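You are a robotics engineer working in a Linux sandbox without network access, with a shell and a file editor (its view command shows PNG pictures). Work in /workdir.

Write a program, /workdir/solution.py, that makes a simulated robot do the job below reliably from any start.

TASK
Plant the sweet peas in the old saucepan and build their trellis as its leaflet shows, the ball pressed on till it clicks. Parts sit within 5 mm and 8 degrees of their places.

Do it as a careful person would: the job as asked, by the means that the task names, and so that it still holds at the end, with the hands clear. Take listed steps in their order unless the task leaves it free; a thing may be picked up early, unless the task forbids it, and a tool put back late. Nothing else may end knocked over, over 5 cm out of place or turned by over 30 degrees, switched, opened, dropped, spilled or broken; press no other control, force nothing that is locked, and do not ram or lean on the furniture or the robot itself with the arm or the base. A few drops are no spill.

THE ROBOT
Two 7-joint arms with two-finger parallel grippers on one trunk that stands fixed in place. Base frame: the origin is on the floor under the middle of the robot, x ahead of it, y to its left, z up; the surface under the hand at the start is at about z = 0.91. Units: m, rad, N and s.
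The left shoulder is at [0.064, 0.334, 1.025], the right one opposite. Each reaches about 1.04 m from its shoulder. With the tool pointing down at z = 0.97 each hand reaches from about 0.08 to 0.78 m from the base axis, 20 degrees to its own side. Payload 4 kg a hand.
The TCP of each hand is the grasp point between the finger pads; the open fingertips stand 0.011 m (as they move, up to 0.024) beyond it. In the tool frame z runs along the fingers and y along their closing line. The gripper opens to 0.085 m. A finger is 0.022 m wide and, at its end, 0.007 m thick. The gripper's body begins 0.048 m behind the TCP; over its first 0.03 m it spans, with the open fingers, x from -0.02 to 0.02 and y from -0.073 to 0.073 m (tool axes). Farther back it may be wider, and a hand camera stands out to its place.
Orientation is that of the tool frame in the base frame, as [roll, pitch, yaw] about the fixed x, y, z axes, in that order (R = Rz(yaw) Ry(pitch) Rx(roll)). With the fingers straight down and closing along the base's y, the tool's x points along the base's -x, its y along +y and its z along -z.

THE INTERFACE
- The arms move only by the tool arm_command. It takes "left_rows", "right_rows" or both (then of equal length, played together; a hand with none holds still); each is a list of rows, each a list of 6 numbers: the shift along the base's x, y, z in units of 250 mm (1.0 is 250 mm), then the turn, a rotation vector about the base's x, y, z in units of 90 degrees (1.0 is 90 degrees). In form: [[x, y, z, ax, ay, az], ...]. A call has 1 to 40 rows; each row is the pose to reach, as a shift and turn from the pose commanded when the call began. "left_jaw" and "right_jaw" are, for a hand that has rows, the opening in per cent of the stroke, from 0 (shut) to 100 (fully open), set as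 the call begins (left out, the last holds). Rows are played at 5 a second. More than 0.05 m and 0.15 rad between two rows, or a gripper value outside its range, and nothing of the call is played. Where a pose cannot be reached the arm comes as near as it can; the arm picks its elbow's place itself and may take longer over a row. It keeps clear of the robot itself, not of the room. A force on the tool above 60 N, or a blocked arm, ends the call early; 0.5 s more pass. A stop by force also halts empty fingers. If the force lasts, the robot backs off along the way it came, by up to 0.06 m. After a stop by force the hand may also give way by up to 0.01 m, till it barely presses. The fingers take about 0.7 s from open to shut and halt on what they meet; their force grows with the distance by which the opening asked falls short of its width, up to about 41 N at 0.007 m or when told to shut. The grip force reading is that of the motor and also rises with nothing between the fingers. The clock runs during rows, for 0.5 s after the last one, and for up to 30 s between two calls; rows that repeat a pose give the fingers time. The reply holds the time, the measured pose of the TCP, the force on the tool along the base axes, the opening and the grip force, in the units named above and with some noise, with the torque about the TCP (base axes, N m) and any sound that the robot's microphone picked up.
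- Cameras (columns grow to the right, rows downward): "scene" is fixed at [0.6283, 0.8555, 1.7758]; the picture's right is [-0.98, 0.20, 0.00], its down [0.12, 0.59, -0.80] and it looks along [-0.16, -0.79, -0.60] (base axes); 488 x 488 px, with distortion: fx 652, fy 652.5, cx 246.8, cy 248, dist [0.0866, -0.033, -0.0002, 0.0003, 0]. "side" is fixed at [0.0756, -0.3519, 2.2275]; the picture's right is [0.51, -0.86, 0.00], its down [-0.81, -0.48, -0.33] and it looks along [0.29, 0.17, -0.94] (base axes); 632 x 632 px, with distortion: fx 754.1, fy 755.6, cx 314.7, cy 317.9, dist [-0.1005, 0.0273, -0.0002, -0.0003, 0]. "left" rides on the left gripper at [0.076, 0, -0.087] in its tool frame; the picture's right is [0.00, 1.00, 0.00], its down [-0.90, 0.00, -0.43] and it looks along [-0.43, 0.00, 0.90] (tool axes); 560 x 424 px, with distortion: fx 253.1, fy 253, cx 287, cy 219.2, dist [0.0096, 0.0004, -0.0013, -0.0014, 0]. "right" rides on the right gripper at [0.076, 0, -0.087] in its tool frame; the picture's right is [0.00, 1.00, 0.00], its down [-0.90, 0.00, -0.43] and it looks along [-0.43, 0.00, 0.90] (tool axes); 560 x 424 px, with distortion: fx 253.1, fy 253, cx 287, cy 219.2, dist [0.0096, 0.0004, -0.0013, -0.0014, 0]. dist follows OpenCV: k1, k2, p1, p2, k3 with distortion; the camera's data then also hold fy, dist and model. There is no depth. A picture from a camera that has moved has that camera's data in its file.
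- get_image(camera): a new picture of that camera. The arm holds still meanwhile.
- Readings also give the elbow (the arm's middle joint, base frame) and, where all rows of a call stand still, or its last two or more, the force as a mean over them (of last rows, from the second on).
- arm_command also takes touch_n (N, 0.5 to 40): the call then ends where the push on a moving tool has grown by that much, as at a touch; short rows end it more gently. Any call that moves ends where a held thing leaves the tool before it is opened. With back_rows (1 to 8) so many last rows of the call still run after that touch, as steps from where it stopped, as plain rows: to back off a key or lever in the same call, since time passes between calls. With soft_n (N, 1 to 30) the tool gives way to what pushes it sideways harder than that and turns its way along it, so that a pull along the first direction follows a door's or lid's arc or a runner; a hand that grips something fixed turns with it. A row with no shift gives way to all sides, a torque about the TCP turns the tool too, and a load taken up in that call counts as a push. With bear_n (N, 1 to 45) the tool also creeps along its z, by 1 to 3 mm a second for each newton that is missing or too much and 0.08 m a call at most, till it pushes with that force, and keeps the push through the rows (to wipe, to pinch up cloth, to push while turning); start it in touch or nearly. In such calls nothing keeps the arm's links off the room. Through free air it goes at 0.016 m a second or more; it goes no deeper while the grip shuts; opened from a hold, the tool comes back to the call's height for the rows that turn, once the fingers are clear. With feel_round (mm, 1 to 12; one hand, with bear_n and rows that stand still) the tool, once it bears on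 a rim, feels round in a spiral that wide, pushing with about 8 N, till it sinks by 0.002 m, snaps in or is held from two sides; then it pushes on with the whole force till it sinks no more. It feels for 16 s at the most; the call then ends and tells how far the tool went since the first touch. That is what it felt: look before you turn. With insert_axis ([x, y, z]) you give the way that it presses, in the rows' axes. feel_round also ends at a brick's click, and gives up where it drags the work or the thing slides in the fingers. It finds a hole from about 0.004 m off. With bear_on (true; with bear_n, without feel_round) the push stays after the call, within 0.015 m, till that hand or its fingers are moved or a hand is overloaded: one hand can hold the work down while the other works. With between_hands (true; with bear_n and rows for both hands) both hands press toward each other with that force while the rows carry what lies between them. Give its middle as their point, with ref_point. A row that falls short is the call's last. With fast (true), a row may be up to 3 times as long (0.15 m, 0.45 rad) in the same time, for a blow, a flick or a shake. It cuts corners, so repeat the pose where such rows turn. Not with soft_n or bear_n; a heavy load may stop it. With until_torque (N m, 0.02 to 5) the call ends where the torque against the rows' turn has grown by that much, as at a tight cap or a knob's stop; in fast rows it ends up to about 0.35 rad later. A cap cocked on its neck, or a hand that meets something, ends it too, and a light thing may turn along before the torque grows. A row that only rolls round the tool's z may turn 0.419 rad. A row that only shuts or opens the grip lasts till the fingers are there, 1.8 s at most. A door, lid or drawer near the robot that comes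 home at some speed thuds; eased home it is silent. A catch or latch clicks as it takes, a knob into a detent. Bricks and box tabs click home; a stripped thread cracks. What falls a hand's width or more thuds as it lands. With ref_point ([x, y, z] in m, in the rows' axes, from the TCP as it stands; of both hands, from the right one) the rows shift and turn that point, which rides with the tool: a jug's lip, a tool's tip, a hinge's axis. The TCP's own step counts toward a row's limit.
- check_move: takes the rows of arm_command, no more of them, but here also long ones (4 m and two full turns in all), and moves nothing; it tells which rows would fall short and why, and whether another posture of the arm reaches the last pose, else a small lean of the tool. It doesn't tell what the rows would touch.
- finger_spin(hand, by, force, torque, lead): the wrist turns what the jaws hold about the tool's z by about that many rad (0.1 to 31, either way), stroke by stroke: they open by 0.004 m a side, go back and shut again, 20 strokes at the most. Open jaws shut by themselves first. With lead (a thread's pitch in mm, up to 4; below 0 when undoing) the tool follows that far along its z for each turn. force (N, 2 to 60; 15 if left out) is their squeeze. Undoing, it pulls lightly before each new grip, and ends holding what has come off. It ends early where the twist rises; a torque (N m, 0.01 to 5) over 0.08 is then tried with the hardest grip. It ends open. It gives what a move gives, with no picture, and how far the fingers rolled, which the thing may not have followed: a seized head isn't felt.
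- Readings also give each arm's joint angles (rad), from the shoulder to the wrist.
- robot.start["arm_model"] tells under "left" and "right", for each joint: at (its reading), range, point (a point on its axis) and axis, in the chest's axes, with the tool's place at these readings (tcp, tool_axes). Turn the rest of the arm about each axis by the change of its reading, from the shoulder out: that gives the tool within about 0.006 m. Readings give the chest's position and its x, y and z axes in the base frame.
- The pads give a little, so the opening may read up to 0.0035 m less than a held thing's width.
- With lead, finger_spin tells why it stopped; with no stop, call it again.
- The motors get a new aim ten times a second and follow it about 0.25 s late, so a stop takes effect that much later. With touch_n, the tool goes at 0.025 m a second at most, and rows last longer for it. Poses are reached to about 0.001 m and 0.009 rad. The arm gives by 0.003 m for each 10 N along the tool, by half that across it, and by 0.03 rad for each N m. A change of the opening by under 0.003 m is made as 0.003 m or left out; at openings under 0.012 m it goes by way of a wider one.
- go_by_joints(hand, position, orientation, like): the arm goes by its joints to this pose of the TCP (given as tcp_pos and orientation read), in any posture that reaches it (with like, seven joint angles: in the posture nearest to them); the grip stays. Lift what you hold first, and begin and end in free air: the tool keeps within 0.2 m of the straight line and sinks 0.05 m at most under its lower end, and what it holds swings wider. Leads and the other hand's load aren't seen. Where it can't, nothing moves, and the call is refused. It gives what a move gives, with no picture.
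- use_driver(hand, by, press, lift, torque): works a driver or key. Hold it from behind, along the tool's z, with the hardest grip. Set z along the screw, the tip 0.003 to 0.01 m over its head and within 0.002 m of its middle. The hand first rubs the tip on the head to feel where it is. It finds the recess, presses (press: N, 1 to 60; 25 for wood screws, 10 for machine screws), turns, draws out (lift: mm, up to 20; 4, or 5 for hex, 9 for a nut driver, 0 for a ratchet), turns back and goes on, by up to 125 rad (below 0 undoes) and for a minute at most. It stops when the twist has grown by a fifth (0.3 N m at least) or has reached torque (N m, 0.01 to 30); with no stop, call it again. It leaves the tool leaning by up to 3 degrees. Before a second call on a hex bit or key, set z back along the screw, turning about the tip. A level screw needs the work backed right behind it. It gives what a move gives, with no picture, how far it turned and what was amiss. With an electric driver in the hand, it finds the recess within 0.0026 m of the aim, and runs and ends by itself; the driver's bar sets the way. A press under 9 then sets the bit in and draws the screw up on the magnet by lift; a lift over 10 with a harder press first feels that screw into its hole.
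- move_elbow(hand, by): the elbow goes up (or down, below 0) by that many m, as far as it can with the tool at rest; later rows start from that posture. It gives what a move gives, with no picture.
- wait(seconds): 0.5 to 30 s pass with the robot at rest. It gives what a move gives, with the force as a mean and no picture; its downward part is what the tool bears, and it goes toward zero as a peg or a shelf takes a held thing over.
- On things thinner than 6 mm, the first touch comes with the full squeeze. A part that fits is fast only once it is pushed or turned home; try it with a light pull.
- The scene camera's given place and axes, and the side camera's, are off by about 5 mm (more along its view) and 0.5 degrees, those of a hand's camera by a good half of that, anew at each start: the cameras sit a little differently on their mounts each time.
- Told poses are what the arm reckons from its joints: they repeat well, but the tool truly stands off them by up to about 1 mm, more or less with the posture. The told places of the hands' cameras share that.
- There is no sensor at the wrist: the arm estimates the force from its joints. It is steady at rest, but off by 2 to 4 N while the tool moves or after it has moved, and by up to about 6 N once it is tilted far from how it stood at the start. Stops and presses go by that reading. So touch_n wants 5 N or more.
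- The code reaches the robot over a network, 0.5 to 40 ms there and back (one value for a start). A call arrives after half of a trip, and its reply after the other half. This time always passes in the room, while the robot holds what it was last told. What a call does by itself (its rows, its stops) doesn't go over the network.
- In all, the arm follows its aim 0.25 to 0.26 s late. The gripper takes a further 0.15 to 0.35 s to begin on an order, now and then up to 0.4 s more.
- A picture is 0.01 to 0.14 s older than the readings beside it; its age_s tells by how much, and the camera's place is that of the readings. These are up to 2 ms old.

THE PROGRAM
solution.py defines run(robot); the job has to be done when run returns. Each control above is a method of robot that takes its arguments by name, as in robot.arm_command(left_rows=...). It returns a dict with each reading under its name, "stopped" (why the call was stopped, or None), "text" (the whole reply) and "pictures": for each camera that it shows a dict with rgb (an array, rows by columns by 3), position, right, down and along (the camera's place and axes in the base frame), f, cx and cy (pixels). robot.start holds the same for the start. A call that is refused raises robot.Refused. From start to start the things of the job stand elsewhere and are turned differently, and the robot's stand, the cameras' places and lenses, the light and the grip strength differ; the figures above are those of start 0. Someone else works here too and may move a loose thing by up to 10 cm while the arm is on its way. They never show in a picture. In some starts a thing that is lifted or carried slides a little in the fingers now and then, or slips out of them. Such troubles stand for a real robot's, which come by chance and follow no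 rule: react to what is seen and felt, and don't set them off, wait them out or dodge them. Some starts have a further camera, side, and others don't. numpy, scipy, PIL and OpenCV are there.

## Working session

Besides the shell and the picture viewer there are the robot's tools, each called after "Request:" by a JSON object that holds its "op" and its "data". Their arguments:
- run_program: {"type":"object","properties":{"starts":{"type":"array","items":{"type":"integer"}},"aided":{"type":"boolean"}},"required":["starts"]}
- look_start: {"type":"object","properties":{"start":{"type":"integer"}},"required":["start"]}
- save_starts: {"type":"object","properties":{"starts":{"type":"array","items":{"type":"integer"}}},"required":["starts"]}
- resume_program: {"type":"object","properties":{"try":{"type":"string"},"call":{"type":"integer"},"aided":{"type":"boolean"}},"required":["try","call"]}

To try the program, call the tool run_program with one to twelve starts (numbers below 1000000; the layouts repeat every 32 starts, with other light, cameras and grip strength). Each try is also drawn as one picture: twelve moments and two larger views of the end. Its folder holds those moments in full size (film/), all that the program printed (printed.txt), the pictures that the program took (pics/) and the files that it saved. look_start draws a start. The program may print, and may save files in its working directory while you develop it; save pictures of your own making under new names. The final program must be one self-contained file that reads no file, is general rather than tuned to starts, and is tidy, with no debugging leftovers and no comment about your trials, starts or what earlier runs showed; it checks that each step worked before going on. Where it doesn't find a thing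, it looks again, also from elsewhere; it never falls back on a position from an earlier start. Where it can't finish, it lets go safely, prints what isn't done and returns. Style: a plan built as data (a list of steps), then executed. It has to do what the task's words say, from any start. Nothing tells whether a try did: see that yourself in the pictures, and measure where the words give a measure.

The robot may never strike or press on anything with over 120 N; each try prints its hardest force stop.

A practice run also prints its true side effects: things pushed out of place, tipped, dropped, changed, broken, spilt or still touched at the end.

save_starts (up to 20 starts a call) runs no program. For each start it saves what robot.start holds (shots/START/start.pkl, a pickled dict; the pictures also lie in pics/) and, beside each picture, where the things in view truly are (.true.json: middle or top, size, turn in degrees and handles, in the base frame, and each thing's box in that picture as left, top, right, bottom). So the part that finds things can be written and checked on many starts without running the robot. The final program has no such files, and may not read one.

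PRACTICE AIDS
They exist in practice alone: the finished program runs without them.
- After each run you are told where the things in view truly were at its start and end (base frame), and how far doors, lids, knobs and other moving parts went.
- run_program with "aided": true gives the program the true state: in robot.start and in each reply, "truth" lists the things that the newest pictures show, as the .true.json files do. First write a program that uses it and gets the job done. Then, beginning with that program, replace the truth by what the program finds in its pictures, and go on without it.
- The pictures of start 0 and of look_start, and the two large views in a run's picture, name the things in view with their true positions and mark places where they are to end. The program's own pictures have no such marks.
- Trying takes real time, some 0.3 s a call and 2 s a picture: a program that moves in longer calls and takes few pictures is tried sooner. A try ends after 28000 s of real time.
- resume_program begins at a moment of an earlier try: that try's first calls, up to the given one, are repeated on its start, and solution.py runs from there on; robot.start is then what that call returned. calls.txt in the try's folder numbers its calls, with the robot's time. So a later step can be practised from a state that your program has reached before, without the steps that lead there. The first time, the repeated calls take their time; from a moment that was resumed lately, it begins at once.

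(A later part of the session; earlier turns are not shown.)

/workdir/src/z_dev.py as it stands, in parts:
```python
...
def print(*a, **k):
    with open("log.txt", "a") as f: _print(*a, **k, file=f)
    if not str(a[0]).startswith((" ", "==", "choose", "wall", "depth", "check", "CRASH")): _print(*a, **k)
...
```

Request:
{"op": "run_program", "data": {"starts": [0,3,4,5,6,7,8,9,10,12], "aided": true}}

```text
start 0: the program ran to its end; ended at 283 s after 186 calls; force stops 0; side effects: none; picture: runs/022_start0/film.png
truly, at the start (base frame, m): old red saucepan middle [0.496, -0.034, 0.962], turned -85.0 degrees; white trellis hoop middle [0.315, -0.343, 0.918], turned 177.0 degrees; sweet pea seedling middle [0.304, -0.021, 0.951], turned -93.0 degrees; blue trellis hoop middle [0.561, 0.131, 0.918], turned -73.0 degrees; sweet pea seedling middle [0.334, -0.111, 0.951], turned -55.0 degrees; beaded cane middle [0.477, -0.391, 1.06], turned -77.0 degrees; sweet pea label middle [0.487, -0.44, 0.962], turned -78.0 degrees; sweet pea seedling middle [0.33, -0.203, 0.951], turned -175.0 degrees; beaded cane middle [0.466, -0.342, 1.06], turned -77.0 degrees; beaded cane middle [0.455, -0.293, 1.06], turned -77.0 degrees; green trellis dome middle [0.34, 0.119, 0.948], turned -83.0 degrees; yellow ball finial middle [0.265, -0.224, 0.925], turned -154.0 degrees; cane rack middle [0.471, -0.366, 0.93], turned -78.0 degrees
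truly, at the end (base frame, m): old red saucepan middle [0.496, -0.034, 0.962], turned -85.0 degrees; white trellis hoop middle [0.315, -0.343, 0.918], turned 177.0 degrees; sweet pea seedling middle [0.461, -0.101, 0.991], turned -116.0 degrees; blue trellis hoop middle [0.561, 0.131, 0.918], turned -73.0 degrees; sweet pea seedling middle [0.518, -0.063, 0.991], turned -69.0 degrees; beaded cane middle [0.476, -0.391, 1.06], turned -78.0 degrees; sweet pea label middle [0.373, -0.125, 0.912], turned 24.0 degrees; sweet pea seedling middle [0.524, -0.133, 0.991], turned -171.0 degrees; beaded cane middle [0.466, -0.342, 1.06], turned -77.0 degrees; beaded cane middle [0.455, -0.293, 1.06], turned -77.0 degrees; green trellis dome middle [0.34, 0.119, 0.948], turned -83.0 degrees; yellow ball finial middle [0.265, -0.224, 0.925], turned -154.0 degrees; cane rack middle [0.471, -0.366, 0.93], turned -78.0 degrees
The label has slipped out of the fingers.
Step 'stand the label in its slot': no grip fits the label.
Step 'stand the label in its slot': no grip fits the label.
Step 'stand the label in its slot': no grip fits the label.
Step 'stand the label in its slot': no grip fits the label.
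Step 'stand the label in its slot': no grip fits the label.
Step 'stand the label in its slot': no grip fits the label.
Step 'stand the label in its slot': no grip fits the label.
Step 'stand the label in its slot': no grip fits the label.
Step 'stand the label in its slot': no grip fits the label.
Step 'stand the label in its slot': no grip fits the label.
Step 'stand the label in its slot': no grip fits the label.
Giving up: step 'stand the label in its slot' keeps failing.
Not done: stand the label in its slot; stand cane 1 in its ferrule; stand cane 2 in its ferrule; stand cane 3 in its ferrule; slide on the blue hoop; slide on the white hoop; set the dome on the canes; press on the ball.

start 3: the program ran to its end; ended at 477 s after 342 calls; force stops 0; side effects: st dome is still touched; picture: runs/022_start3/film.png
truly, at the start (base frame, m): old red saucepan middle [0.502, -0.125, 0.962], turned -90.0 degrees; white trellis hoop middle [0.422, -0.47, 0.918], turned -4.0 degrees; sweet pea seedling middle [0.351, -0.118, 0.951], turned -86.0 degrees; blue trellis hoop middle [0.61, -0.015, 0.918], turned -85.0 degrees; sweet pea seedling middle [0.327, -0.217, 0.951], turned -157.0 degrees; beaded cane middle [0.592, -0.47, 1.06], turned -69.0 degrees; sweet pea label middle [0.61, -0.516, 0.962], turned -69.0 degrees; sweet pea seedling middle [0.36, -0.3, 0.951], turned -1.0 degrees; beaded cane middle [0.575, -0.423, 1.06], turned -69.0 degrees; beaded cane middle [0.557, -0.376, 1.06], turned -69.0 degrees; green trellis dome middle [0.447, 0.062, 0.948], turned -81.0 degrees; yellow ball finial middle [0.471, -0.323, 0.925], turned -20.0 degrees; cane rack middle [0.583, -0.446, 0.93], turned -69.0 degrees; trellis leaflet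 middle [0.816, -0.16, 1.043], turned -90.0 degrees; small pink saucer middle [0.652, 0.23, 0.919], turned -90.0 degrees
truly, at the end (base frame, m): old red saucepan middle [0.502, -0.125, 0.962], turned -90.0 degrees; white trellis hoop middle [0.501, -0.192, 1.156], turned 150.0 degrees; sweet pea seedling middle [0.523, -0.156, 0.991], turned -106.0 degrees; blue trellis hoop middle [0.505, -0.191, 1.083], turned -89.0 degrees; sweet pea seedling middle [0.52, -0.226, 0.991], turned -154.0 degrees; beaded cane middle [0.47, -0.245, 1.07], turned -60.0 degrees; sweet pea label middle [0.437, -0.226, 0.998], turned -90.0 degrees; sweet pea seedling middle [0.463, -0.189, 0.991], turned 27.0 degrees; beaded cane middle [0.47, -0.134, 1.07], turned -28.0 degrees; beaded cane middle [0.566, -0.19, 1.07], turned -40.0 degrees; green trellis dome middle [0.487, -0.23, 1.311], turned -50.0 degrees; yellow ball finial middle [0.471, -0.323, 0.925], turned -20.0 degrees
Step 'set the dome on the canes': the dome has slid in the fingers.
Step 'set the dome on the canes': the dome cannot be put there as it is held.
Step 'set the dome on the canes': the dome cannot be put there as it is held.
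Step 'set the dome on the canes': the dome cannot be put there as it is held.
Step 'set the dome on the canes': the dome cannot be put there as it is held.
Step 'set the dome on the canes': the dome cannot be put there as it is held.
Step 'set the dome on the canes': the dome cannot be put there as it is held.
Step 'set the dome on the canes': the dome cannot be put there as it is held.
Step 'set the dome on the canes': the dome cannot be put there as it is held.
Step 'set the dome on the canes': the dome cannot be put there as it is held.
Step 'set the dome on the canes': the dome cannot be put there as it is held.
Step 'set the dome on the canes': the dome cannot be put there as it is held.
Giving up: step 'set the dome on the canes' keeps failing.
While clearing away: the dome cannot be put there as it is held.
Not done: set the dome on the canes; press on the ball.

start 4: the program ran to its end; ended at 533 s after 385 calls; force stops 0; side effects: none; picture: runs/022_start4/film.png
truly, at the start (base frame, m): old red saucepan middle [0.502, -0.025, 0.962], turned -90.0 degrees; white trellis hoop middle [0.411, -0.374, 0.918], turned 11.0 degrees; sweet pea seedling middle [0.357, -0.02, 0.951], turned -90.0 degrees; blue trellis hoop middle [0.597, 0.168, 0.918], turned -96.0 degrees; sweet pea seedling middle [0.372, -0.155, 0.951], turned 88.0 degrees; beaded cane middle [0.586, -0.364, 1.06], turned -113.0 degrees; sweet pea label middle [0.567, -0.41, 0.962], turned -113.0 degrees; sweet pea seedling middle [0.419, -0.232, 0.951], turned 21.0 degrees; beaded cane middle [0.606, -0.318, 1.06], turned -113.0 degrees; beaded cane middle [0.625, -0.272, 1.06], turned -113.0 degrees; green trellis dome middle [0.382, 0.136, 0.948], turned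 -90.0 degrees; yellow ball finial middle [0.359, -0.095, 0.925], turned -4.0 degrees; cane rack middle [0.596, -0.341, 0.93], turned -113.0 degrees
truly, at the end (base frame, m): old red saucepan middle [0.502, -0.025, 0.962], turned -90.0 degrees; white trellis hoop middle [0.501, -0.092, 1.156], turned 150.0 degrees; sweet pea seedling middle [0.524, -0.124, 0.991], turned -111.0 degrees; blue trellis hoop middle [0.505, -0.091, 1.083], turned -90.0 degrees; sweet pea seedling middle [0.523, -0.055, 0.991], turned 91.0 degrees; beaded cane middle [0.47, -0.146, 1.07], turned -91.0 degrees; sweet pea label middle [0.438, -0.126, 0.997], turned -91.0 degrees; sweet pea seedling middle [0.463, -0.091, 0.991], turned 42.0 degrees; beaded cane middle [0.47, -0.035, 1.07], turned -60.0 degrees; beaded cane middle [0.566, -0.09, 1.07], turned -90.0 degrees; green trellis dome middle [0.517, -0.09, 1.237], turned -90.0 degrees; yellow ball finial middle [0.501, -0.09, 1.283], turned -173.0 degrees
All steps are done.

start 5: the program ran to its end; ended at 1175 s after 737 calls; force stops 0; side effects: st finial is still touched; picture: runs/022_start5/film.png
truly, at the start (base frame, m): old red saucepan middle [0.452, -0.025, 0.962], turned -90.0 degrees; white trellis hoop middle [0.312, -0.413, 0.918], turned 140.0 degrees; sweet pea seedling middle [0.317, -0.019, 0.951], turned -56.0 degrees; blue trellis hoop middle [0.545, 0.13, 0.918], turned -92.0 degrees; sweet pea seedling middle [0.433, -0.223, 0.951], turned -115.0 degrees; beaded cane middle [0.544, -0.367, 1.06], turned -97.0 degrees; sweet pea label middle [0.538, -0.417, 0.962], turned -97.0 degrees; sweet pea seedling middle [0.279, -0.164, 0.951], turned 176.0 degrees; beaded cane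 middle [0.55, -0.318, 1.06], turned -97.0 degrees; beaded cane middle [0.556, -0.268, 1.06], turned -97.0 degrees; green trellis dome middle [0.338, 0.099, 0.948], turned -89.0 degrees; yellow ball finial middle [0.453, -0.29, 0.925], turned -161.0 degrees; cane rack middle [0.547, -0.343, 0.93], turned -97.0 degrees
truly, at the end (base frame, m): old red saucepan middle [0.452, -0.025, 0.962], turned -90.0 degrees; white trellis hoop middle [0.455, -0.09, 1.156], turned -90.0 degrees; sweet pea seedling middle [0.473, -0.123, 0.991], turned -79.0 degrees; blue trellis hoop middle [0.455, -0.091, 1.083], turned -89.0 degrees; sweet pea seedling middle [0.472, -0.054, 0.991], turned -87.0 degrees; beaded cane middle [0.42, -0.146, 1.07], turned -77.0 degrees; sweet pea label middle [0.388, -0.127, 0.997], turned -91.0 degrees; sweet pea seedling middle [0.413, -0.091, 0.991], turned -179.0 degrees; beaded cane middle [0.42, -0.035, 1.07], turned -30.0 degrees; beaded cane middle [0.516, -0.09, 1.07], turned -77.0 degrees; green trellis dome middle [0.468, -0.09, 1.237], turned -90.0 degrees; yellow ball finial middle [0.222, 0.112, 0.945], turned -114.0 degrees; small pink saucer middle [0.602, 0.33, 0.919], turned -90.0 degrees
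truly, parts that move: right back unit cupboard door turns from 0 (shut) to 94 (open) degrees: 0 at the start, 0 to 0 on the way, 0 at the end
Step 'stand the label in its slot': the saucepan was not where it had been.
Step 'stand cane 2 in its ferrule': the cane 2 has slid in the fingers.
Step 'stand cane 2 in its ferrule': the cane 2 has slid in the fingers.
Step 'press on the ball': the ball has slid in the fingers.
Step 'press on the ball': not found: saucepan.
Step 'press on the ball': not found: saucepan.
Step 'press on the ball': not found: saucepan.
Step 'press on the ball': not found: saucepan.
Step 'press on the ball': not found: saucepan.
Step 'press on the ball': not found: saucepan.
Step 'press on the ball': not found: saucepan.
Step 'press on the ball': not found: saucepan.
Step 'press on the ball': not found: saucepan.
Step 'press on the ball': not found: saucepan.
Step 'press on the ball': not found: saucepan.
Giving up: step 'press on the ball' keeps failing.
While clearing away: the ball met something as it was put aside.
Not done: press on the ball.

start 6: the program ran to its end; ended at 510 s after 377 calls; force stops 0; side effects: none; picture: runs/022_start6/film.png
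truly, at the start (base frame, m): old red saucepan middle [0.521, -0.037, 0.962], turned -88.0 degrees; white trellis hoop middle [0.435, -0.335, 0.918], turned -87.0 degrees; sweet pea seedling middle [0.357, -0.02, 0.951], turned -90.0 degrees; blue trellis hoop middle [0.604, 0.101, 0.918], turned -105.0 degrees; sweet pea seedling middle [0.677, -0.155, 0.951], turned -80.0 degrees; beaded cane middle [0.581, -0.374, 1.06], turned -94.0 degrees; sweet pea label middle [0.578, -0.424, 0.962], turned -94.0 degrees; sweet pea seedling middle [0.382, -0.104, 0.951], turned 51.0 degrees; beaded cane middle [0.585, -0.324, 1.06], turned -94.0 degrees; beaded cane middle [0.588, -0.274, 1.06], turned -94.0 degrees; green trellis dome middle [0.428, 0.161, 0.948], turned -74.0 degrees; yellow ball finial middle [0.358, -0.451, 0.925], turned 19.0 degrees; cane rack middle [0.583, -0.349, 0.93], turned -94.0 degrees
truly, at the end (base frame, m): old red saucepan middle [0.521, -0.037, 0.962], turned -88.0 degrees; white trellis hoop middle [0.523, -0.104, 1.156], turned 152.0 degrees; sweet pea seedling middle [0.485, -0.104, 0.991], turned -103.0 degrees; blue trellis hoop middle [0.526, -0.101, 1.083], turned -86.0 degrees; sweet pea seedling middle [0.545, -0.136, 0.991], turned -78.0 degrees; beaded cane middle [0.494, -0.159, 1.07], turned -73.0 degrees; sweet pea label middle [0.461, -0.14, 0.998], turned -92.0 degrees; sweet pea seedling middle [0.544, -0.066, 0.991], turned 48.0 degrees; beaded cane middle [0.489, -0.048, 1.07], turned -58.0 degrees; beaded cane middle [0.588, -0.099, 1.07], turned -72.0 degrees; green trellis dome middle [0.54, -0.102, 1.237], turned -87.0 degrees; yellow ball finial middle [0.524, -0.103, 1.283], turned 164.0 degrees
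All steps are done.

start 7: the program ran to its end; ended at 638 s after 442 calls; force stops 0; side effects: none; picture: runs/022_start7/film.png
truly, at the start (base frame, m): old red saucepan middle [0.452, -0.075, 0.962], turned -90.0 degrees; white trellis hoop middle [0.37, -0.473, 0.918], turned -152.0 degrees; sweet pea seedling middle [0.262, -0.102, 0.951], turned 3.0 degrees; blue trellis hoop middle [0.533, 0.095, 0.918], turned -93.0 degrees; sweet pea seedling middle [0.318, -0.198, 0.951], turned 66.0 degrees; beaded cane middle [0.543, -0.433, 1.06], turned -102.0 degrees; sweet pea label middle [0.532, -0.481, 0.962], turned -102.0 degrees; sweet pea seedling middle [0.445, -0.326, 0.951], turned -46.0 degrees; beaded cane middle [0.553, -0.384, 1.06], turned -102.0 degrees; beaded cane middle [0.564, -0.335, 1.06], turned -102.0 degrees; green trellis dome middle [0.365, 0.106, 0.948], turned -103.0 degrees; yellow ball finial middle [0.581, -0.119, 0.925], turned 66.0 degrees; trellis leaflet middle [0.766, -0.11, 1.043], turned -90.0 degrees; cane rack middle [0.548, -0.408, 0.93], turned -102.0 degrees; small pink saucer middle [0.602, 0.28, 0.919], turned -90.0 degrees; bare succulent middle [0.722, 0.22, 0.945], turned -90.0 degrees
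truly, at the end (base frame, m): old red saucepan middle [0.452, -0.075, 0.962], turned -90.0 degrees; white trellis hoop middle [0.454, -0.14, 1.156], turned -90.0 degrees; sweet pea seedling middle [0.413, -0.139, 0.991], turned -13.0 degrees; blue trellis hoop middle [0.456, -0.14, 1.083], turned -89.0 degrees; sweet pea seedling middle [0.472, -0.104, 0.991], turned 74.0 degrees; beaded cane middle [0.42, -0.196, 1.07], turned -59.0 degrees; sweet pea label middle [0.389, -0.177, 0.998], turned -90.0 degrees; sweet pea seedling middle [0.473, -0.173, 0.991], turned -19.0 degrees; beaded cane middle [0.42, -0.085, 1.07], turned -45.0 degrees; beaded cane middle [0.516, -0.14, 1.07], turned -58.0 degrees; green trellis dome middle [0.468, -0.14, 1.237], turned -90.0 degrees; yellow ball finial middle [0.452, -0.14, 1.283], turned -107.0 degrees
The cane 1 has slipped out of the fingers.
Step 'stand cane 1 in its ferrule': the cane 1 has slid in the fingers.
Step 'stand cane 1 in its ferrule': the cane 1 has slid in the fingers.
Step 'stand cane 1 in its ferrule': the cane 1 has slid in the fingers.
The ball is not where it was; looking for it.
All steps are done.

start 8: the program ran to its end; ended at 515 s after 377 calls; force stops 0; side effects: st finial is still touched; picture: runs/022_start8/film.png
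truly, at the start (base frame, m): old red saucepan middle [0.502, -0.025, 0.962], turned -90.0 degrees; white trellis hoop middle [0.407, -0.336, 0.918], turned 80.0 degrees; sweet pea seedling middle [0.357, -0.02, 0.951], turned -90.0 degrees; blue trellis hoop middle [0.568, 0.167, 0.918], turned -67.0 degrees; sweet pea seedling middle [0.345, -0.165, 0.951], turned -44.0 degrees; beaded cane middle [0.596, -0.355, 1.06], turned -86.0 degrees; sweet pea label middle [0.599, -0.405, 0.962], turned -86.0 degrees; sweet pea seedling middle [0.639, -0.152, 0.951], turned 47.0 degrees; beaded cane middle [0.592, -0.305, 1.06], turned -86.0 degrees; beaded cane middle [0.589, -0.255, 1.06], turned -86.0 degrees; green trellis dome middle [0.4, 0.087, 0.948], turned -89.0 degrees; yellow ball finial middle [0.354, -0.097, 0.925], turned -170.0 degrees; cane rack middle [0.594, -0.33, 0.93], turned -86.0 degrees
truly, at the end (base frame, m): old red saucepan middle [0.502, -0.025, 0.962], turned -90.0 degrees; white trellis hoop middle [0.501, -0.092, 1.156], turned 150.0 degrees; sweet pea seedling middle [0.523, -0.124, 0.991], turned -112.0 degrees; blue trellis hoop middle [0.505, -0.091, 1.083], turned -90.0 degrees; sweet pea seedling middle [0.461, -0.09, 0.991], turned -46.0 degrees; beaded cane middle [0.47, -0.146, 1.07], turned -55.0 degrees; sweet pea label middle [0.438, -0.127, 0.997], turned -93.0 degrees; sweet pea seedling middle [0.521, -0.055, 0.991], turned 59.0 degrees; beaded cane middle [0.47, -0.035, 1.07], turned -45.0 degrees; beaded cane middle [0.566, -0.09, 1.07], turned -61.0 degrees; green trellis dome middle [0.519, -0.09, 1.237], turned -90.0 degrees; yellow ball finial middle [0.19, -0.108, 1.006], turned -154.0 degrees
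Step 'slide on the blue hoop': the blue hoop has slid in the fingers.
The ball is not where it was; looking for it.
Step 'press on the ball': the ball has slid in the fingers.
Step 'press on the ball': the ball cannot be put there as it is held.
Step 'press on the ball': the ball cannot be put there as it is held.
Step 'press on the ball': the ball cannot be put there as it is held.
Step 'press on the ball': the ball cannot be put there as it is held.
Step 'press on the ball': the ball cannot be put there as it is held.
Step 'press on the ball': the ball cannot be put there as it is held.
Step 'press on the ball': the ball cannot be put there as it is held.
Step 'press on the ball': the ball cannot be put there as it is held.
Step 'press on the ball': the ball cannot be put there as it is held.
Step 'press on the ball': the ball cannot be put there as it is held.
Step 'press on the ball': the ball cannot be put there as it is held.
Giving up: step 'press on the ball' keeps failing.
While clearing away: the ball cannot be put there as it is held.
Not done: press on the ball.

start 9: the program ran to its end; ended at 439 s after 298 calls; force stops 0; side effects: st label is still touched; picture: runs/022_start9/film.png
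truly, at the start (base frame, m): old red saucepan middle [0.552, -0.028, 0.962], turned -93.0 degrees; white trellis hoop middle [0.4, -0.377, 0.918], turned 38.0 degrees; sweet pea seedling middle [0.342, -0.021, 0.951], turned -107.0 degrees; blue trellis hoop middle [0.603, 0.167, 0.918], turned -90.0 degrees; sweet pea seedling middle [0.373, -0.2, 0.951], turned 26.0 degrees; beaded cane middle [0.582, -0.371, 1.06], turned -82.0 degrees; sweet pea label middle [0.589, -0.42, 0.962], turned -82.0 degrees; sweet pea seedling middle [0.359, -0.115, 0.951], turned 103.0 degrees; beaded cane middle [0.575, -0.321, 1.06], turned -82.0 degrees; beaded cane middle [0.568, -0.272, 1.06], turned -82.0 degrees; green trellis dome middle [0.401, 0.137, 0.948], turned -86.0 degrees; yellow ball finial middle [0.441, -0.235, 0.925], turned 34.0 degrees; cane rack middle [0.578, -0.346, 0.93], turned -82.0 degrees
truly, at the end (base frame, m): old red saucepan middle [0.527, -0.05, 0.962], turned -86.0 degrees; white trellis hoop middle [0.4, -0.377, 0.918], turned 38.0 degrees; sweet pea seedling middle [0.49, -0.119, 0.991], turned -121.0 degrees; blue trellis hoop middle [0.603, 0.167, 0.918], turned -90.0 degrees; sweet pea seedling middle [0.552, -0.15, 0.991], turned 33.0 degrees; beaded cane middle [0.582, -0.371, 1.06], turned -82.0 degrees; sweet pea label middle [0.437, -0.185, 1.059], turned -88.0 degrees; sweet pea seedling middle [0.549, -0.081, 0.991], turned 108.0 degrees; beaded cane middle [0.575, -0.321, 1.06], turned -82.0 degrees; beaded cane middle [0.568, -0.272, 1.06], turned -82.0 degrees; green trellis dome middle [0.401, 0.137, 0.948], turned -86.0 degrees; yellow ball finial middle [0.441, -0.235, 0.925], turned 34.0 degrees; cane rack middle [0.578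, -0.346, 0.93], turned -82.0 degrees; trellis leaflet middle [0.816, -0.06, 1.043], turned -90.0 degrees
Step 'stand the label in its slot': the saucepan was not where it had been.
Step 'stand the label in its slot': the saucepan was not where it had been.
Step 'stand the label in its slot': the saucepan was not where it had been.
Step 'stand the label in its slot': the saucepan was not where it had been.
Step 'stand the label in its slot': the saucepan was not where it had been.
Step 'stand the label in its slot': the saucepan was not where it had been.
Step 'stand the label in its slot': the label has slid in the fingers.
Step 'stand the label in its slot': the label cannot be put there as it is held.
Step 'stand the label in its slot': the label cannot be put there as it is held.
Step 'stand the label in its slot': the label cannot be put there as it is held.
Step 'stand the label in its slot': the label cannot be put there as it is held.
Step 'stand the label in its slot': the label cannot be put there as it is held.
Giving up: step 'stand the label in its slot' keeps failing.
While clearing away: the label cannot be put there as it is held.
Not done: stand the label in its slot; stand cane 1 in its ferrule; stand cane 2 in its ferrule; stand cane 3 in its ferrule; slide on the blue hoop; slide on the white hoop; set the dome on the canes; press on the ball.

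start 10: the program ran to its end; ended at 530 s after 407 calls; force stops 0; side effects: none; picture: runs/022_start10/film.png
truly, at the start (base frame, m): old red saucepan middle [0.502, -0.125, 0.962], turned -90.0 degrees; white trellis hoop middle [0.414, -0.44, 0.918], turned -90.0 degrees; sweet pea seedling middle [0.652, -0.218, 0.951], turned 3.0 degrees; blue trellis hoop middle [0.612, 0.031, 0.918], turned -85.0 degrees; sweet pea seedling middle [0.346, -0.241, 0.951], turned -6.0 degrees; beaded cane middle [0.588, -0.471, 1.06], turned -102.0 degrees; sweet pea label middle [0.577, -0.52, 0.962], turned -102.0 degrees; sweet pea seedling middle [0.355, -0.327, 0.951], turned 26.0 degrees; beaded cane middle [0.598, -0.422, 1.06], turned -102.0 degrees; beaded cane middle [0.609, -0.373, 1.06], turned -102.0 degrees; green trellis dome middle [0.393, 0.021, 0.948], turned -90.0 degrees; yellow ball finial middle [0.491, -0.556, 0.925], turned 23.0 degrees; cane rack middle [0.593, -0.447, 0.93], turned -102.0 degrees; trellis leaflet middle [0.813, -0.161, 1.043], turned -90.0 degrees; small pink saucer middle [0.652, 0.23, 0.919], turned -90.0 degrees
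truly, at the end (base frame, m): old red saucepan middle [0.502, -0.125, 0.962], turned -90.0 degrees; white trellis hoop middle [0.504, -0.19, 1.156], turned -90.0 degrees; sweet pea seedling middle [0.522, -0.156, 0.991], turned 20.0 degrees; blue trellis hoop middle [0.505, -0.19, 1.083], turned -90.0 degrees; sweet pea seedling middle [0.521, -0.225, 0.991], turned -7.0 degrees; beaded cane middle [0.47, -0.246, 1.07], turned -60.0 degrees; sweet pea label middle [0.438, -0.227, 0.997], turned -90.0 degrees; sweet pea seedling middle [0.461, -0.19, 0.991], turned 45.0 degrees; beaded cane middle [0.47, -0.135, 1.07], turned -45.0 degrees; beaded cane middle [0.566, -0.19, 1.07], turned -74.0 degrees; green trellis dome middle [0.518, -0.19, 1.237], turned -90.0 degrees; yellow ball finial middle [0.502, -0.19, 1.283], turned 149.0 degrees
Step 'stand cane 2 in its ferrule': the cane 2 has slid in the fingers.
Step 'stand cane 2 in its ferrule': the cane 2 has slid in the fingers.
Step 'stand cane 2 in its ferrule': the cane 2 has slid in the fingers.
Step 'stand cane 2 in its ferrule': the cane 2 has slid in the fingers.
All steps are done.

start 12: the program ran to its end; ended at 236 s after 174 calls; force stops 0; side effects: st label is still touched; picture: runs/022_start12/film.png
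truly, at the start (base frame, m): old red saucepan middle [0.452, -0.025, 0.962], turned -90.0 degrees; white trellis hoop middle [0.367, -0.377, 0.918], turned -83.0 degrees; sweet pea seedling middle [0.312, -0.04, 0.951], turned -112.0 degrees; blue trellis hoop middle [0.521, 0.14, 0.918], turned -69.0 degrees; sweet pea seedling middle [0.419, -0.221, 0.951], turned -100.0 degrees; beaded cane middle [0.536, -0.337, 1.06], turned -110.0 degrees; sweet pea label middle [0.519, -0.384, 0.962], turned -110.0 degrees; sweet pea seedling middle [0.283, -0.134, 0.951], turned 1.0 degrees; beaded cane middle [0.553, -0.291, 1.06], turned -110.0 degrees; beaded cane middle [0.57, -0.244, 1.06], turned -110.0 degrees; green trellis dome middle [0.34, 0.129, 0.948], turned -84.0 degrees; yellow ball finial middle [0.273, -0.224, 0.925], turned -155.0 degrees; cane rack middle [0.545, -0.314, 0.93], turned -110.0 degrees; small pink saucer middle [0.602, 0.33, 0.919], turned -90.0 degrees; trellis leaflet middle [0.764, -0.041, 1.043], turned -90.0 degrees
truly, at the end (base frame, m): old red saucepan middle [0.452, -0.025, 0.962], turned -90.0 degrees; white trellis hoop middle [0.367, -0.377, 0.918], turned -83.0 degrees; sweet pea seedling middle [0.472, -0.124, 0.991], turned -135.0 degrees; blue trellis hoop middle [0.521, 0.14, 0.918], turned -69.0 degrees; sweet pea seedling middle [0.472, -0.055, 0.991], turned -76.0 degrees; beaded cane middle [0.536, -0.337, 1.06], turned -110.0 degrees; sweet pea label middle [0.395, -0.382, 1.083], turned -108.0 degrees; sweet pea seedling middle [0.411, -0.092, 0.991], turned -1.0 degrees; beaded cane middle [0.553, -0.29, 1.06], turned -110.0 degrees; beaded cane middle [0.57, -0.243, 1.06], turned -110.0 degrees; green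 trellis dome middle [0.34, 0.129, 0.948], turned -84.0 degrees; yellow ball finial middle [0.273, -0.224, 0.925], turned -155.0 degrees; cane rack middle [0.545, -0.314, 0.93], turned -110.0 degrees; trellis leaflet middle [0.764, -0.041, 1.043], turned -90.0 degrees
Step 'stand the label in its slot': the saucepan was not where it had been.
Step 'stand the label in its slot': the label cannot be put there as it is held.
Step 'stand the label in its slot': the label met something as it was put aside.
Step 'stand the label in its slot': the label cannot be put there as it is held.
Step 'stand the label in its slot': the label cannot be put there as it is held.
Step 'stand the label in its slot': the label cannot be put there as it is held.
Step 'stand the label in its slot': the label cannot be put there as it is held.
Step 'stand the label in its slot': the label cannot be put there as it is held.
Step 'stand the label in its slot': the label cannot be put there as it is held.
Step 'stand the label in its slot': the label cannot be put there as it is held.
Step 'stand the label in its slot': the label cannot be put there as it is held.
Step 'stand the label in its slot': the label cannot be put there as it is held.
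Giving up: step 'stand the label in its slot' keeps failing.
While clearing away: the label cannot be put there as it is held.
Not done: stand the label in its slot; stand cane 1 in its ferrule; stand cane 2 in its ferrule; stand cane 3 in its ferrule; slide on the blue hoop; slide on the white hoop; set the dome on the canes; press on the ball.
```

```bash
cd /workdir; python - <<'E'
import re,glob
for s in (0,3,4,5,6,7,8,9,10,12):
    print('---',s); n=0
    for l in open(f'runs/022_start{s}/log.txt'):
        m=re.match(r'  grip #(\d+) moved ([\d.]+) mytilt (\d+) (.*?): err\[(.*?)\] true z(.*) tilt (\d+)',l)
        if m:
            e=[float(x) for x in m[5].split()]
            if (float(m[2])>6 or max(map(abs,e))>5.5 or abs(int(m[3])-int(m[7]))>4) and n<7: n+=1; print(f'  #{m[1]} {m[4]} moved {m[2]} err {e} tilt mine {m[3]} true {m[7]}')
        elif 'left the tool' in l or 'thud' in l or 'not where it was' in l: print(l.rstrip()[:170])
E
```

```text
--- 0
  #164 label moved 99.4 err [34.2, -13.4, 49.3] tilt mine 80 true 1
--- 3
  #267 blue hoop moved 0.0 err [0.3, -3.8, 10.5] tilt mine 13 true 12
  #302 white hoop moved 0.0 err [1.0, -4.9, 12.0] tilt mine 19 true 19
  #334 dome moved 0.0 err [-4.3, -7.9, 0.5] tilt mine 0 true 0
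  #336 dome moved 0.0 err [17.5, 29.5, 95.5] tilt mine 16 true 66
  #341 dome moved 127.9 err [-25.0, -5.2, 46.9] tilt mine 80 true 80
--- 4
  #296 white hoop moved 0.0 err [1.8, 4.7, 8.9] tilt mine 9 true 9
  #327 dome moved 0.0 err [-6.7, 3.6, 1.7] tilt mine 28 true 27
  #364 ball moved 0.0 err [-0.8, 0.7, 8.9] tilt mine 57 true 57
--- 5
  #245 cane 2 moved 26.8 err [-3.8, -2.3, 1.9] tilt mine 6 true 4
  #249 cane 2 moved 0.0 err [-0.5, -3.6, 0.7] tilt mine 0 true 9
  #255 cane 2 moved 25.5 err [0.2, 0.8, 1.3] tilt mine 9 true 9
  #355 white hoop moved 0.0 err [-3.5, 3.1, 6.4] tilt mine 7 true 7
  #387 dome moved 0.0 err [-12.0, -7.4, 12.1] tilt mine 16 true 15
  #389 dome moved 0.0 err [-8.9, -1.7, 9.1] tilt mine 14 true 13
  #418 ball moved 0.0 err [10.5, 2.2, 2.6] tilt mine 88 true 90
--- 6
  #260 blue hoop moved 0.0 err [1.7, 1.0, 8.8] tilt mine 22 true 22
  #319 dome moved 0.0 err [-7.3, -12.5, 1.0] tilt mine 0 true 1
  #321 dome moved 0.0 err [-8.3, -9.0, 3.9] tilt mine 6 true 6
  #323 dome moved 0.0 err [-6.6, -6.6, 5.1] tilt mine 6 true 6
  #325 dome moved 0.0 err [-11.5, -9.6, 11.1] tilt mine 14 true 14
--- 7
  #177 t254 r arm  p[ 0.5523 -0.3364  1.149 ] F[-0.6 -0.5  2.5] w0.0000 g20 stopped in row 7 (right hand): the held thing left the tool
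  #198 cane 1 moved 39.9 err [-9.7, -0.5, 5.9] tilt mine 12 true 1
  #200 cane 1 moved 0.0 err [-9.9, -1.2, 6.0] tilt mine 12 true 1
  #202 cane 1 moved 51.6 err [3.5, 1.6, 4.3] tilt mine 12 true 7
  #204 cane 1 moved 0.0 err [3.4, 1.2, 3.5] tilt mine 12 true 7
  #209 cane 1 moved 14.3 err [-1.3, -1.6, 1.5] tilt mine 4 true 4
  #249 cane 2 moved 6.3 err [1.6, 2.0, -0.4] tilt mine 2 true 1
  #347 white hoop moved 0.0 err [1.1, 3.8, 7.9] tilt mine 16 true 16
The ball is not where it was; looking for it.
--- 8
  #265 blue hoop moved 0.0 err [-7.3, -5.8, 5.9] tilt mine 16 true 16
  #273 blue hoop moved 8.0 err [-0.5, -1.1, 0.4] tilt mine 1 true 0
  #305 white hoop moved 0.0 err [-3.1, -4.1, 25.8] tilt mine 46 true 47
  #335 dome moved 0.0 err [-11.1, -11.9, 5.7] tilt mine 12 true 12
The ball is not where it was; looking for it.
  #374 ball moved 25.8 err [-0.5, 3.5, -9.3] tilt mine 39 true 89
--- 9
  #296 label moved 47.5 err [-3.6, 0.1, 34.6] tilt mine 49 true 0
--- 10
  #143 label moved 5.4 err [-0.1, -0.3, 6.0] tilt mine 0 true 0
  #193 cane 2 moved 16.0 err [0.5, 0.6, 0.7] tilt mine 6 true 0
  #195 cane 2 moved 0.0 err [1.1, 0.8, 0.4] tilt mine 6 true 0
  #200 cane 2 moved 15.9 err [1.7, 1.1, 1.7] tilt mine 6 true 5
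  #202 cane 2 moved 15.1 err [0.5, 1.1, 1.1] tilt mine 0 true 5
  #204 cane 2 moved 0.0 err [0.2, 1.0, 0.8] tilt mine 0 true 5
  #209 cane 2 moved 14.9 err [1.0, 2.4, 1.6] tilt mine 6 true 5
--- 12
  #167 label moved 0.0 err [2.5, -1.2, 5.0] tilt mine 0 true 5
  #169 label moved 0.0 err [1.7, -1.4, 5.2] tilt mine 0 true 5
```

```bash
cd /workdir; for s in 0 5 9 12; do echo "--- $s"; awk '/^choose label/{f=1} f' runs/022_start$s/log.txt | head -13 | cut -c1-175; done
```

```text
--- 0
choose label right aside False leeway 0.004 w 0.016 tilt 50 az -25 above 0 at [ 0.4869 -0.4404  0.9151]
  #133 t198 r arm jaw=35 p[ 0.4612 -0.1002  1.0552] F[-0.7 -0.7 -0.7] w0.0301 g0  
  fit 140_confirm_27: ? [-0.1 0.4 0.0|0.0 0.0 -0.3] 429/535
  #142 t212 r arm touch=8 p[ 0.4704 -0.4362  1.012 ] F[-1.7  0.6 -0.5] w0.0301 g0  
  #143 t213 r arm jaw=0 p[ 0.4701 -0.4361  1.0118] F[-1.2 -0.3 -1.3] w0.0163 g41  
  fit 145_measure_28: LABEL [0.9 -0.1 -0.6|-0.0 0.1 -0.1] 92/149
  grip #145 moved 0.0 mytilt 0 label: err[-0.8 -0.8 0.4] true z[0.965, 1.06] tilt 1 yaw -77.0 (mine -77.8)
  fit 147_measure_29: LABEL [0.7 -0.1 -0.4|-0.0 -0.2 -0.0] 72/149
  grip #147 moved 0.0 mytilt 7 label: err[-1.2 -0.3 -0.3] true z[1.091, 1.187] tilt 7 yaw -72.0 (mine -72.3)
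  fit 149_measure_30: LABEL [0.0 0.0 0.0|-0.0 -0.0 -0.0] 4/35
  grip #149 moved 0.0 mytilt 30 label: err[-1.7 0.1 1.1] true z[1.251, 1.34] tilt 30 yaw -76.0 (mine -69.6)
  REFUSED 149 go_by_joints it found no way there; nothing moved {'position': [0.537, -0.241, 1.336], 'orientation': [1.996, 1.364, 1.848], 'like': [-0.376, -0.3, -0.721, 2.002
  #152 t232 r go_  p[ 0.4253 -0.1342  1.142 ] F[-1.2 -0.3 -1.7] w0.0163 g41  qerr 0.08
--- 5
choose label right aside False leeway 0 w 0.016 tilt 44 az 0 above 0 at [ 0.5376 -0.418   0.9151]
  #126 t173 r arm jaw=35 p[ 0.413  -0.0873  1.0604] F[-0.1  1.5 -0.2] w0.0300 g0  
  #129 t180 r go_  p[ 0.4705 -0.1899  1.0673] F[-0.1  2.3 -1.8] w0.0300 g0  qerr 0.08
  #130 t183 r go_  p[ 0.4902 -0.2604  1.0729] F[-0.5  1.2  0.8] w0.0300 g0  qerr 0.16
  fit 133_confirm_26: ? [-0.1 0.9 0.1|0.1 -0.0 -0.0] 550/656
  #135 t190 r arm touch=8 p[ 0.5227 -0.4156  1.0131] F[-1.3  1.  -0.1] w0.0300 g0  
  #136 t191 r arm jaw=0 p[ 0.5227 -0.4153  1.0136] F[-0.8  0.7  0.2] w0.0160 g30  
  fit 138_measure_27: LABEL [0.0 -0.0 0.0|0.0 0.1 -0.0] 127/138
  grip #138 moved 0.0 mytilt 0 label: err[-0.4 -0.6 0.1] true z[0.965, 1.06] tilt 0 yaw -97.0 (mine -97.0)
  fit 140_measure_28: LABEL [-0.2 0.1 0.2|0.0 0.2 -0.1] 59/138
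  grip #140 moved 0.0 mytilt 13 label: err[-0.8 0.4 0.5] true z[1.114, 1.209] tilt 13 yaw -94.0 (mine -93.4)
  fit 142_measure_29: LABEL [-0.0 -0.4 0.2|0.4 0.0 -0.0] 10/23
  grip #142 moved 0.0 mytilt 30 label: err[-0.3 0.2 1.4] true z[1.267, 1.355] tilt 30 yaw -86.0 (mine -79.5)
--- 9
choose label right aside False leeway 0 w 0.016 tilt 50 az -10 above 0 at [ 0.5884 -0.4217  0.9151]
  #140 t213 r arm jaw=35 p[ 0.5093 -0.0878  1.0574] F[-0.9 -2.1 -1.7] w0.0304 g0  
  fit 144_confirm_26: ? [-0.2 1.1 0.1|0.1 0.0 0.1] 501/606
  #146 t224 r arm touch=8 p[ 0.5715 -0.4199  1.0122] F[-5.  -3.2  0.8] w0.0304 g0  
  #147 t226 r arm jaw=0 p[ 0.5715 -0.42    1.0122] F[-5.3 -3.2  0.7] w0.0164 g41  
  fit 151_measure_27: LABEL [0.2 -0.0 -0.2|0.0 0.1 0.1] 120/147
  grip #151 moved 0.0 mytilt 0 label: err[-1.2 -0.5 0.0] true z[0.965, 1.06] tilt 1 yaw -82.0 (mine -82.0)
  #152 t236 r go_  p[ 0.5618 -0.4136  1.1734] F[-3.7 -2.3 -2.4] w0.0164 g41  qerr 0.07
  fit 153_measure_28: LABEL [0.5 0.0 -0.2|0.1 -0.1 0.1] 53/147
  grip #153 moved 0.0 mytilt 11 label: err[-0.6 -0.3 0.7] true z[1.078, 1.174] tilt 10 yaw -75.0 (mine -74.5)
  fit 155_measure_29: LABEL [-0.0 -0.2 0.1|-0.4 -0.0 0.1] 9/24
  grip #155 moved 0.0 mytilt 21 label: err[-1.3 -0.5 1.4] true z[1.19, 1.283] tilt 21 yaw -81.0 (mine -77.6)
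  REFUSED 155 go_by_joints it found no way there; nothing moved {'position': [0.637, -0.211, 1.286], 'orientation': [2.633, 1.345, 2.57], 'like': [-0.167, 0.04, -0.638, 1.861,
--- 12
choose label right aside False leeway 0 w 0.016 tilt 44 az 0 above 0 at [ 0.5183 -0.3855  0.9151]
  #134 t184 r arm jaw=35 p[ 0.4111 -0.0898  1.0603] F[ 1.3 -1.1 -0.1] w0.0300 g0  
  fit 137_confirm_28: ? [0.3 1.7 0.0|0.0 -0.0 0.2] 493/596
  #139 t192 r arm touch=8 p[ 0.5044 -0.3786  1.0137] F[-1.2 -1.  -0.4] w0.0300 g0  
  #140 t193 r arm jaw=0 p[ 0.5044 -0.3786  1.0138] F[-1.3 -1.1 -0.2] w0.0160 g28  
  fit 142_measure_29: LABEL [-0.3 0.0 0.2|0.1 0.4 -0.0] 122/141
  grip #142 moved 0.0 mytilt 0 label: err[-0.8 0.3 0.6] true z[0.965, 1.06] tilt 0 yaw -110.0 (mine -110.1)
  fit 144_measure_30: LABEL [0.2 -0.1 -0.1|-0.3 -0.6 0.1] 123/140
  grip #144 moved 0.0 mytilt 3 label: err[-0.6 0.6 0.7] true z[0.985, 1.081] tilt 3 yaw -115.0 (mine -115.1)
  #146 t200 l arm jaw=100 p[0.5158 0.0127 1.0381] F[-1.4  2.1  1.1] w0.0852 g0  
  fit 150_measure_31: LABEL [0.0 -0.2 -0.1|-0.0 -0.0 -0.0] 74/130,101/141; SMALL_MARKS [0.7 0.7 -0.0|0.0 -0.0 0.2] 11/32,51/62
  grip #150 moved 0.8 mytilt 0 label: err[-1.6 -0.8 0.7] true z[1.045, 1.14] tilt 0 yaw -90.0 (mine -90.4)
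  fit 153_measure_32: LABEL [-0.0 -0.1 -0.3|-0.0 0.0 -0.1] 81/90,94/107; SMALL_MARKS [0.1 0.2 0.2|0.0 -0.0 0.3] 7/33,27/29
```

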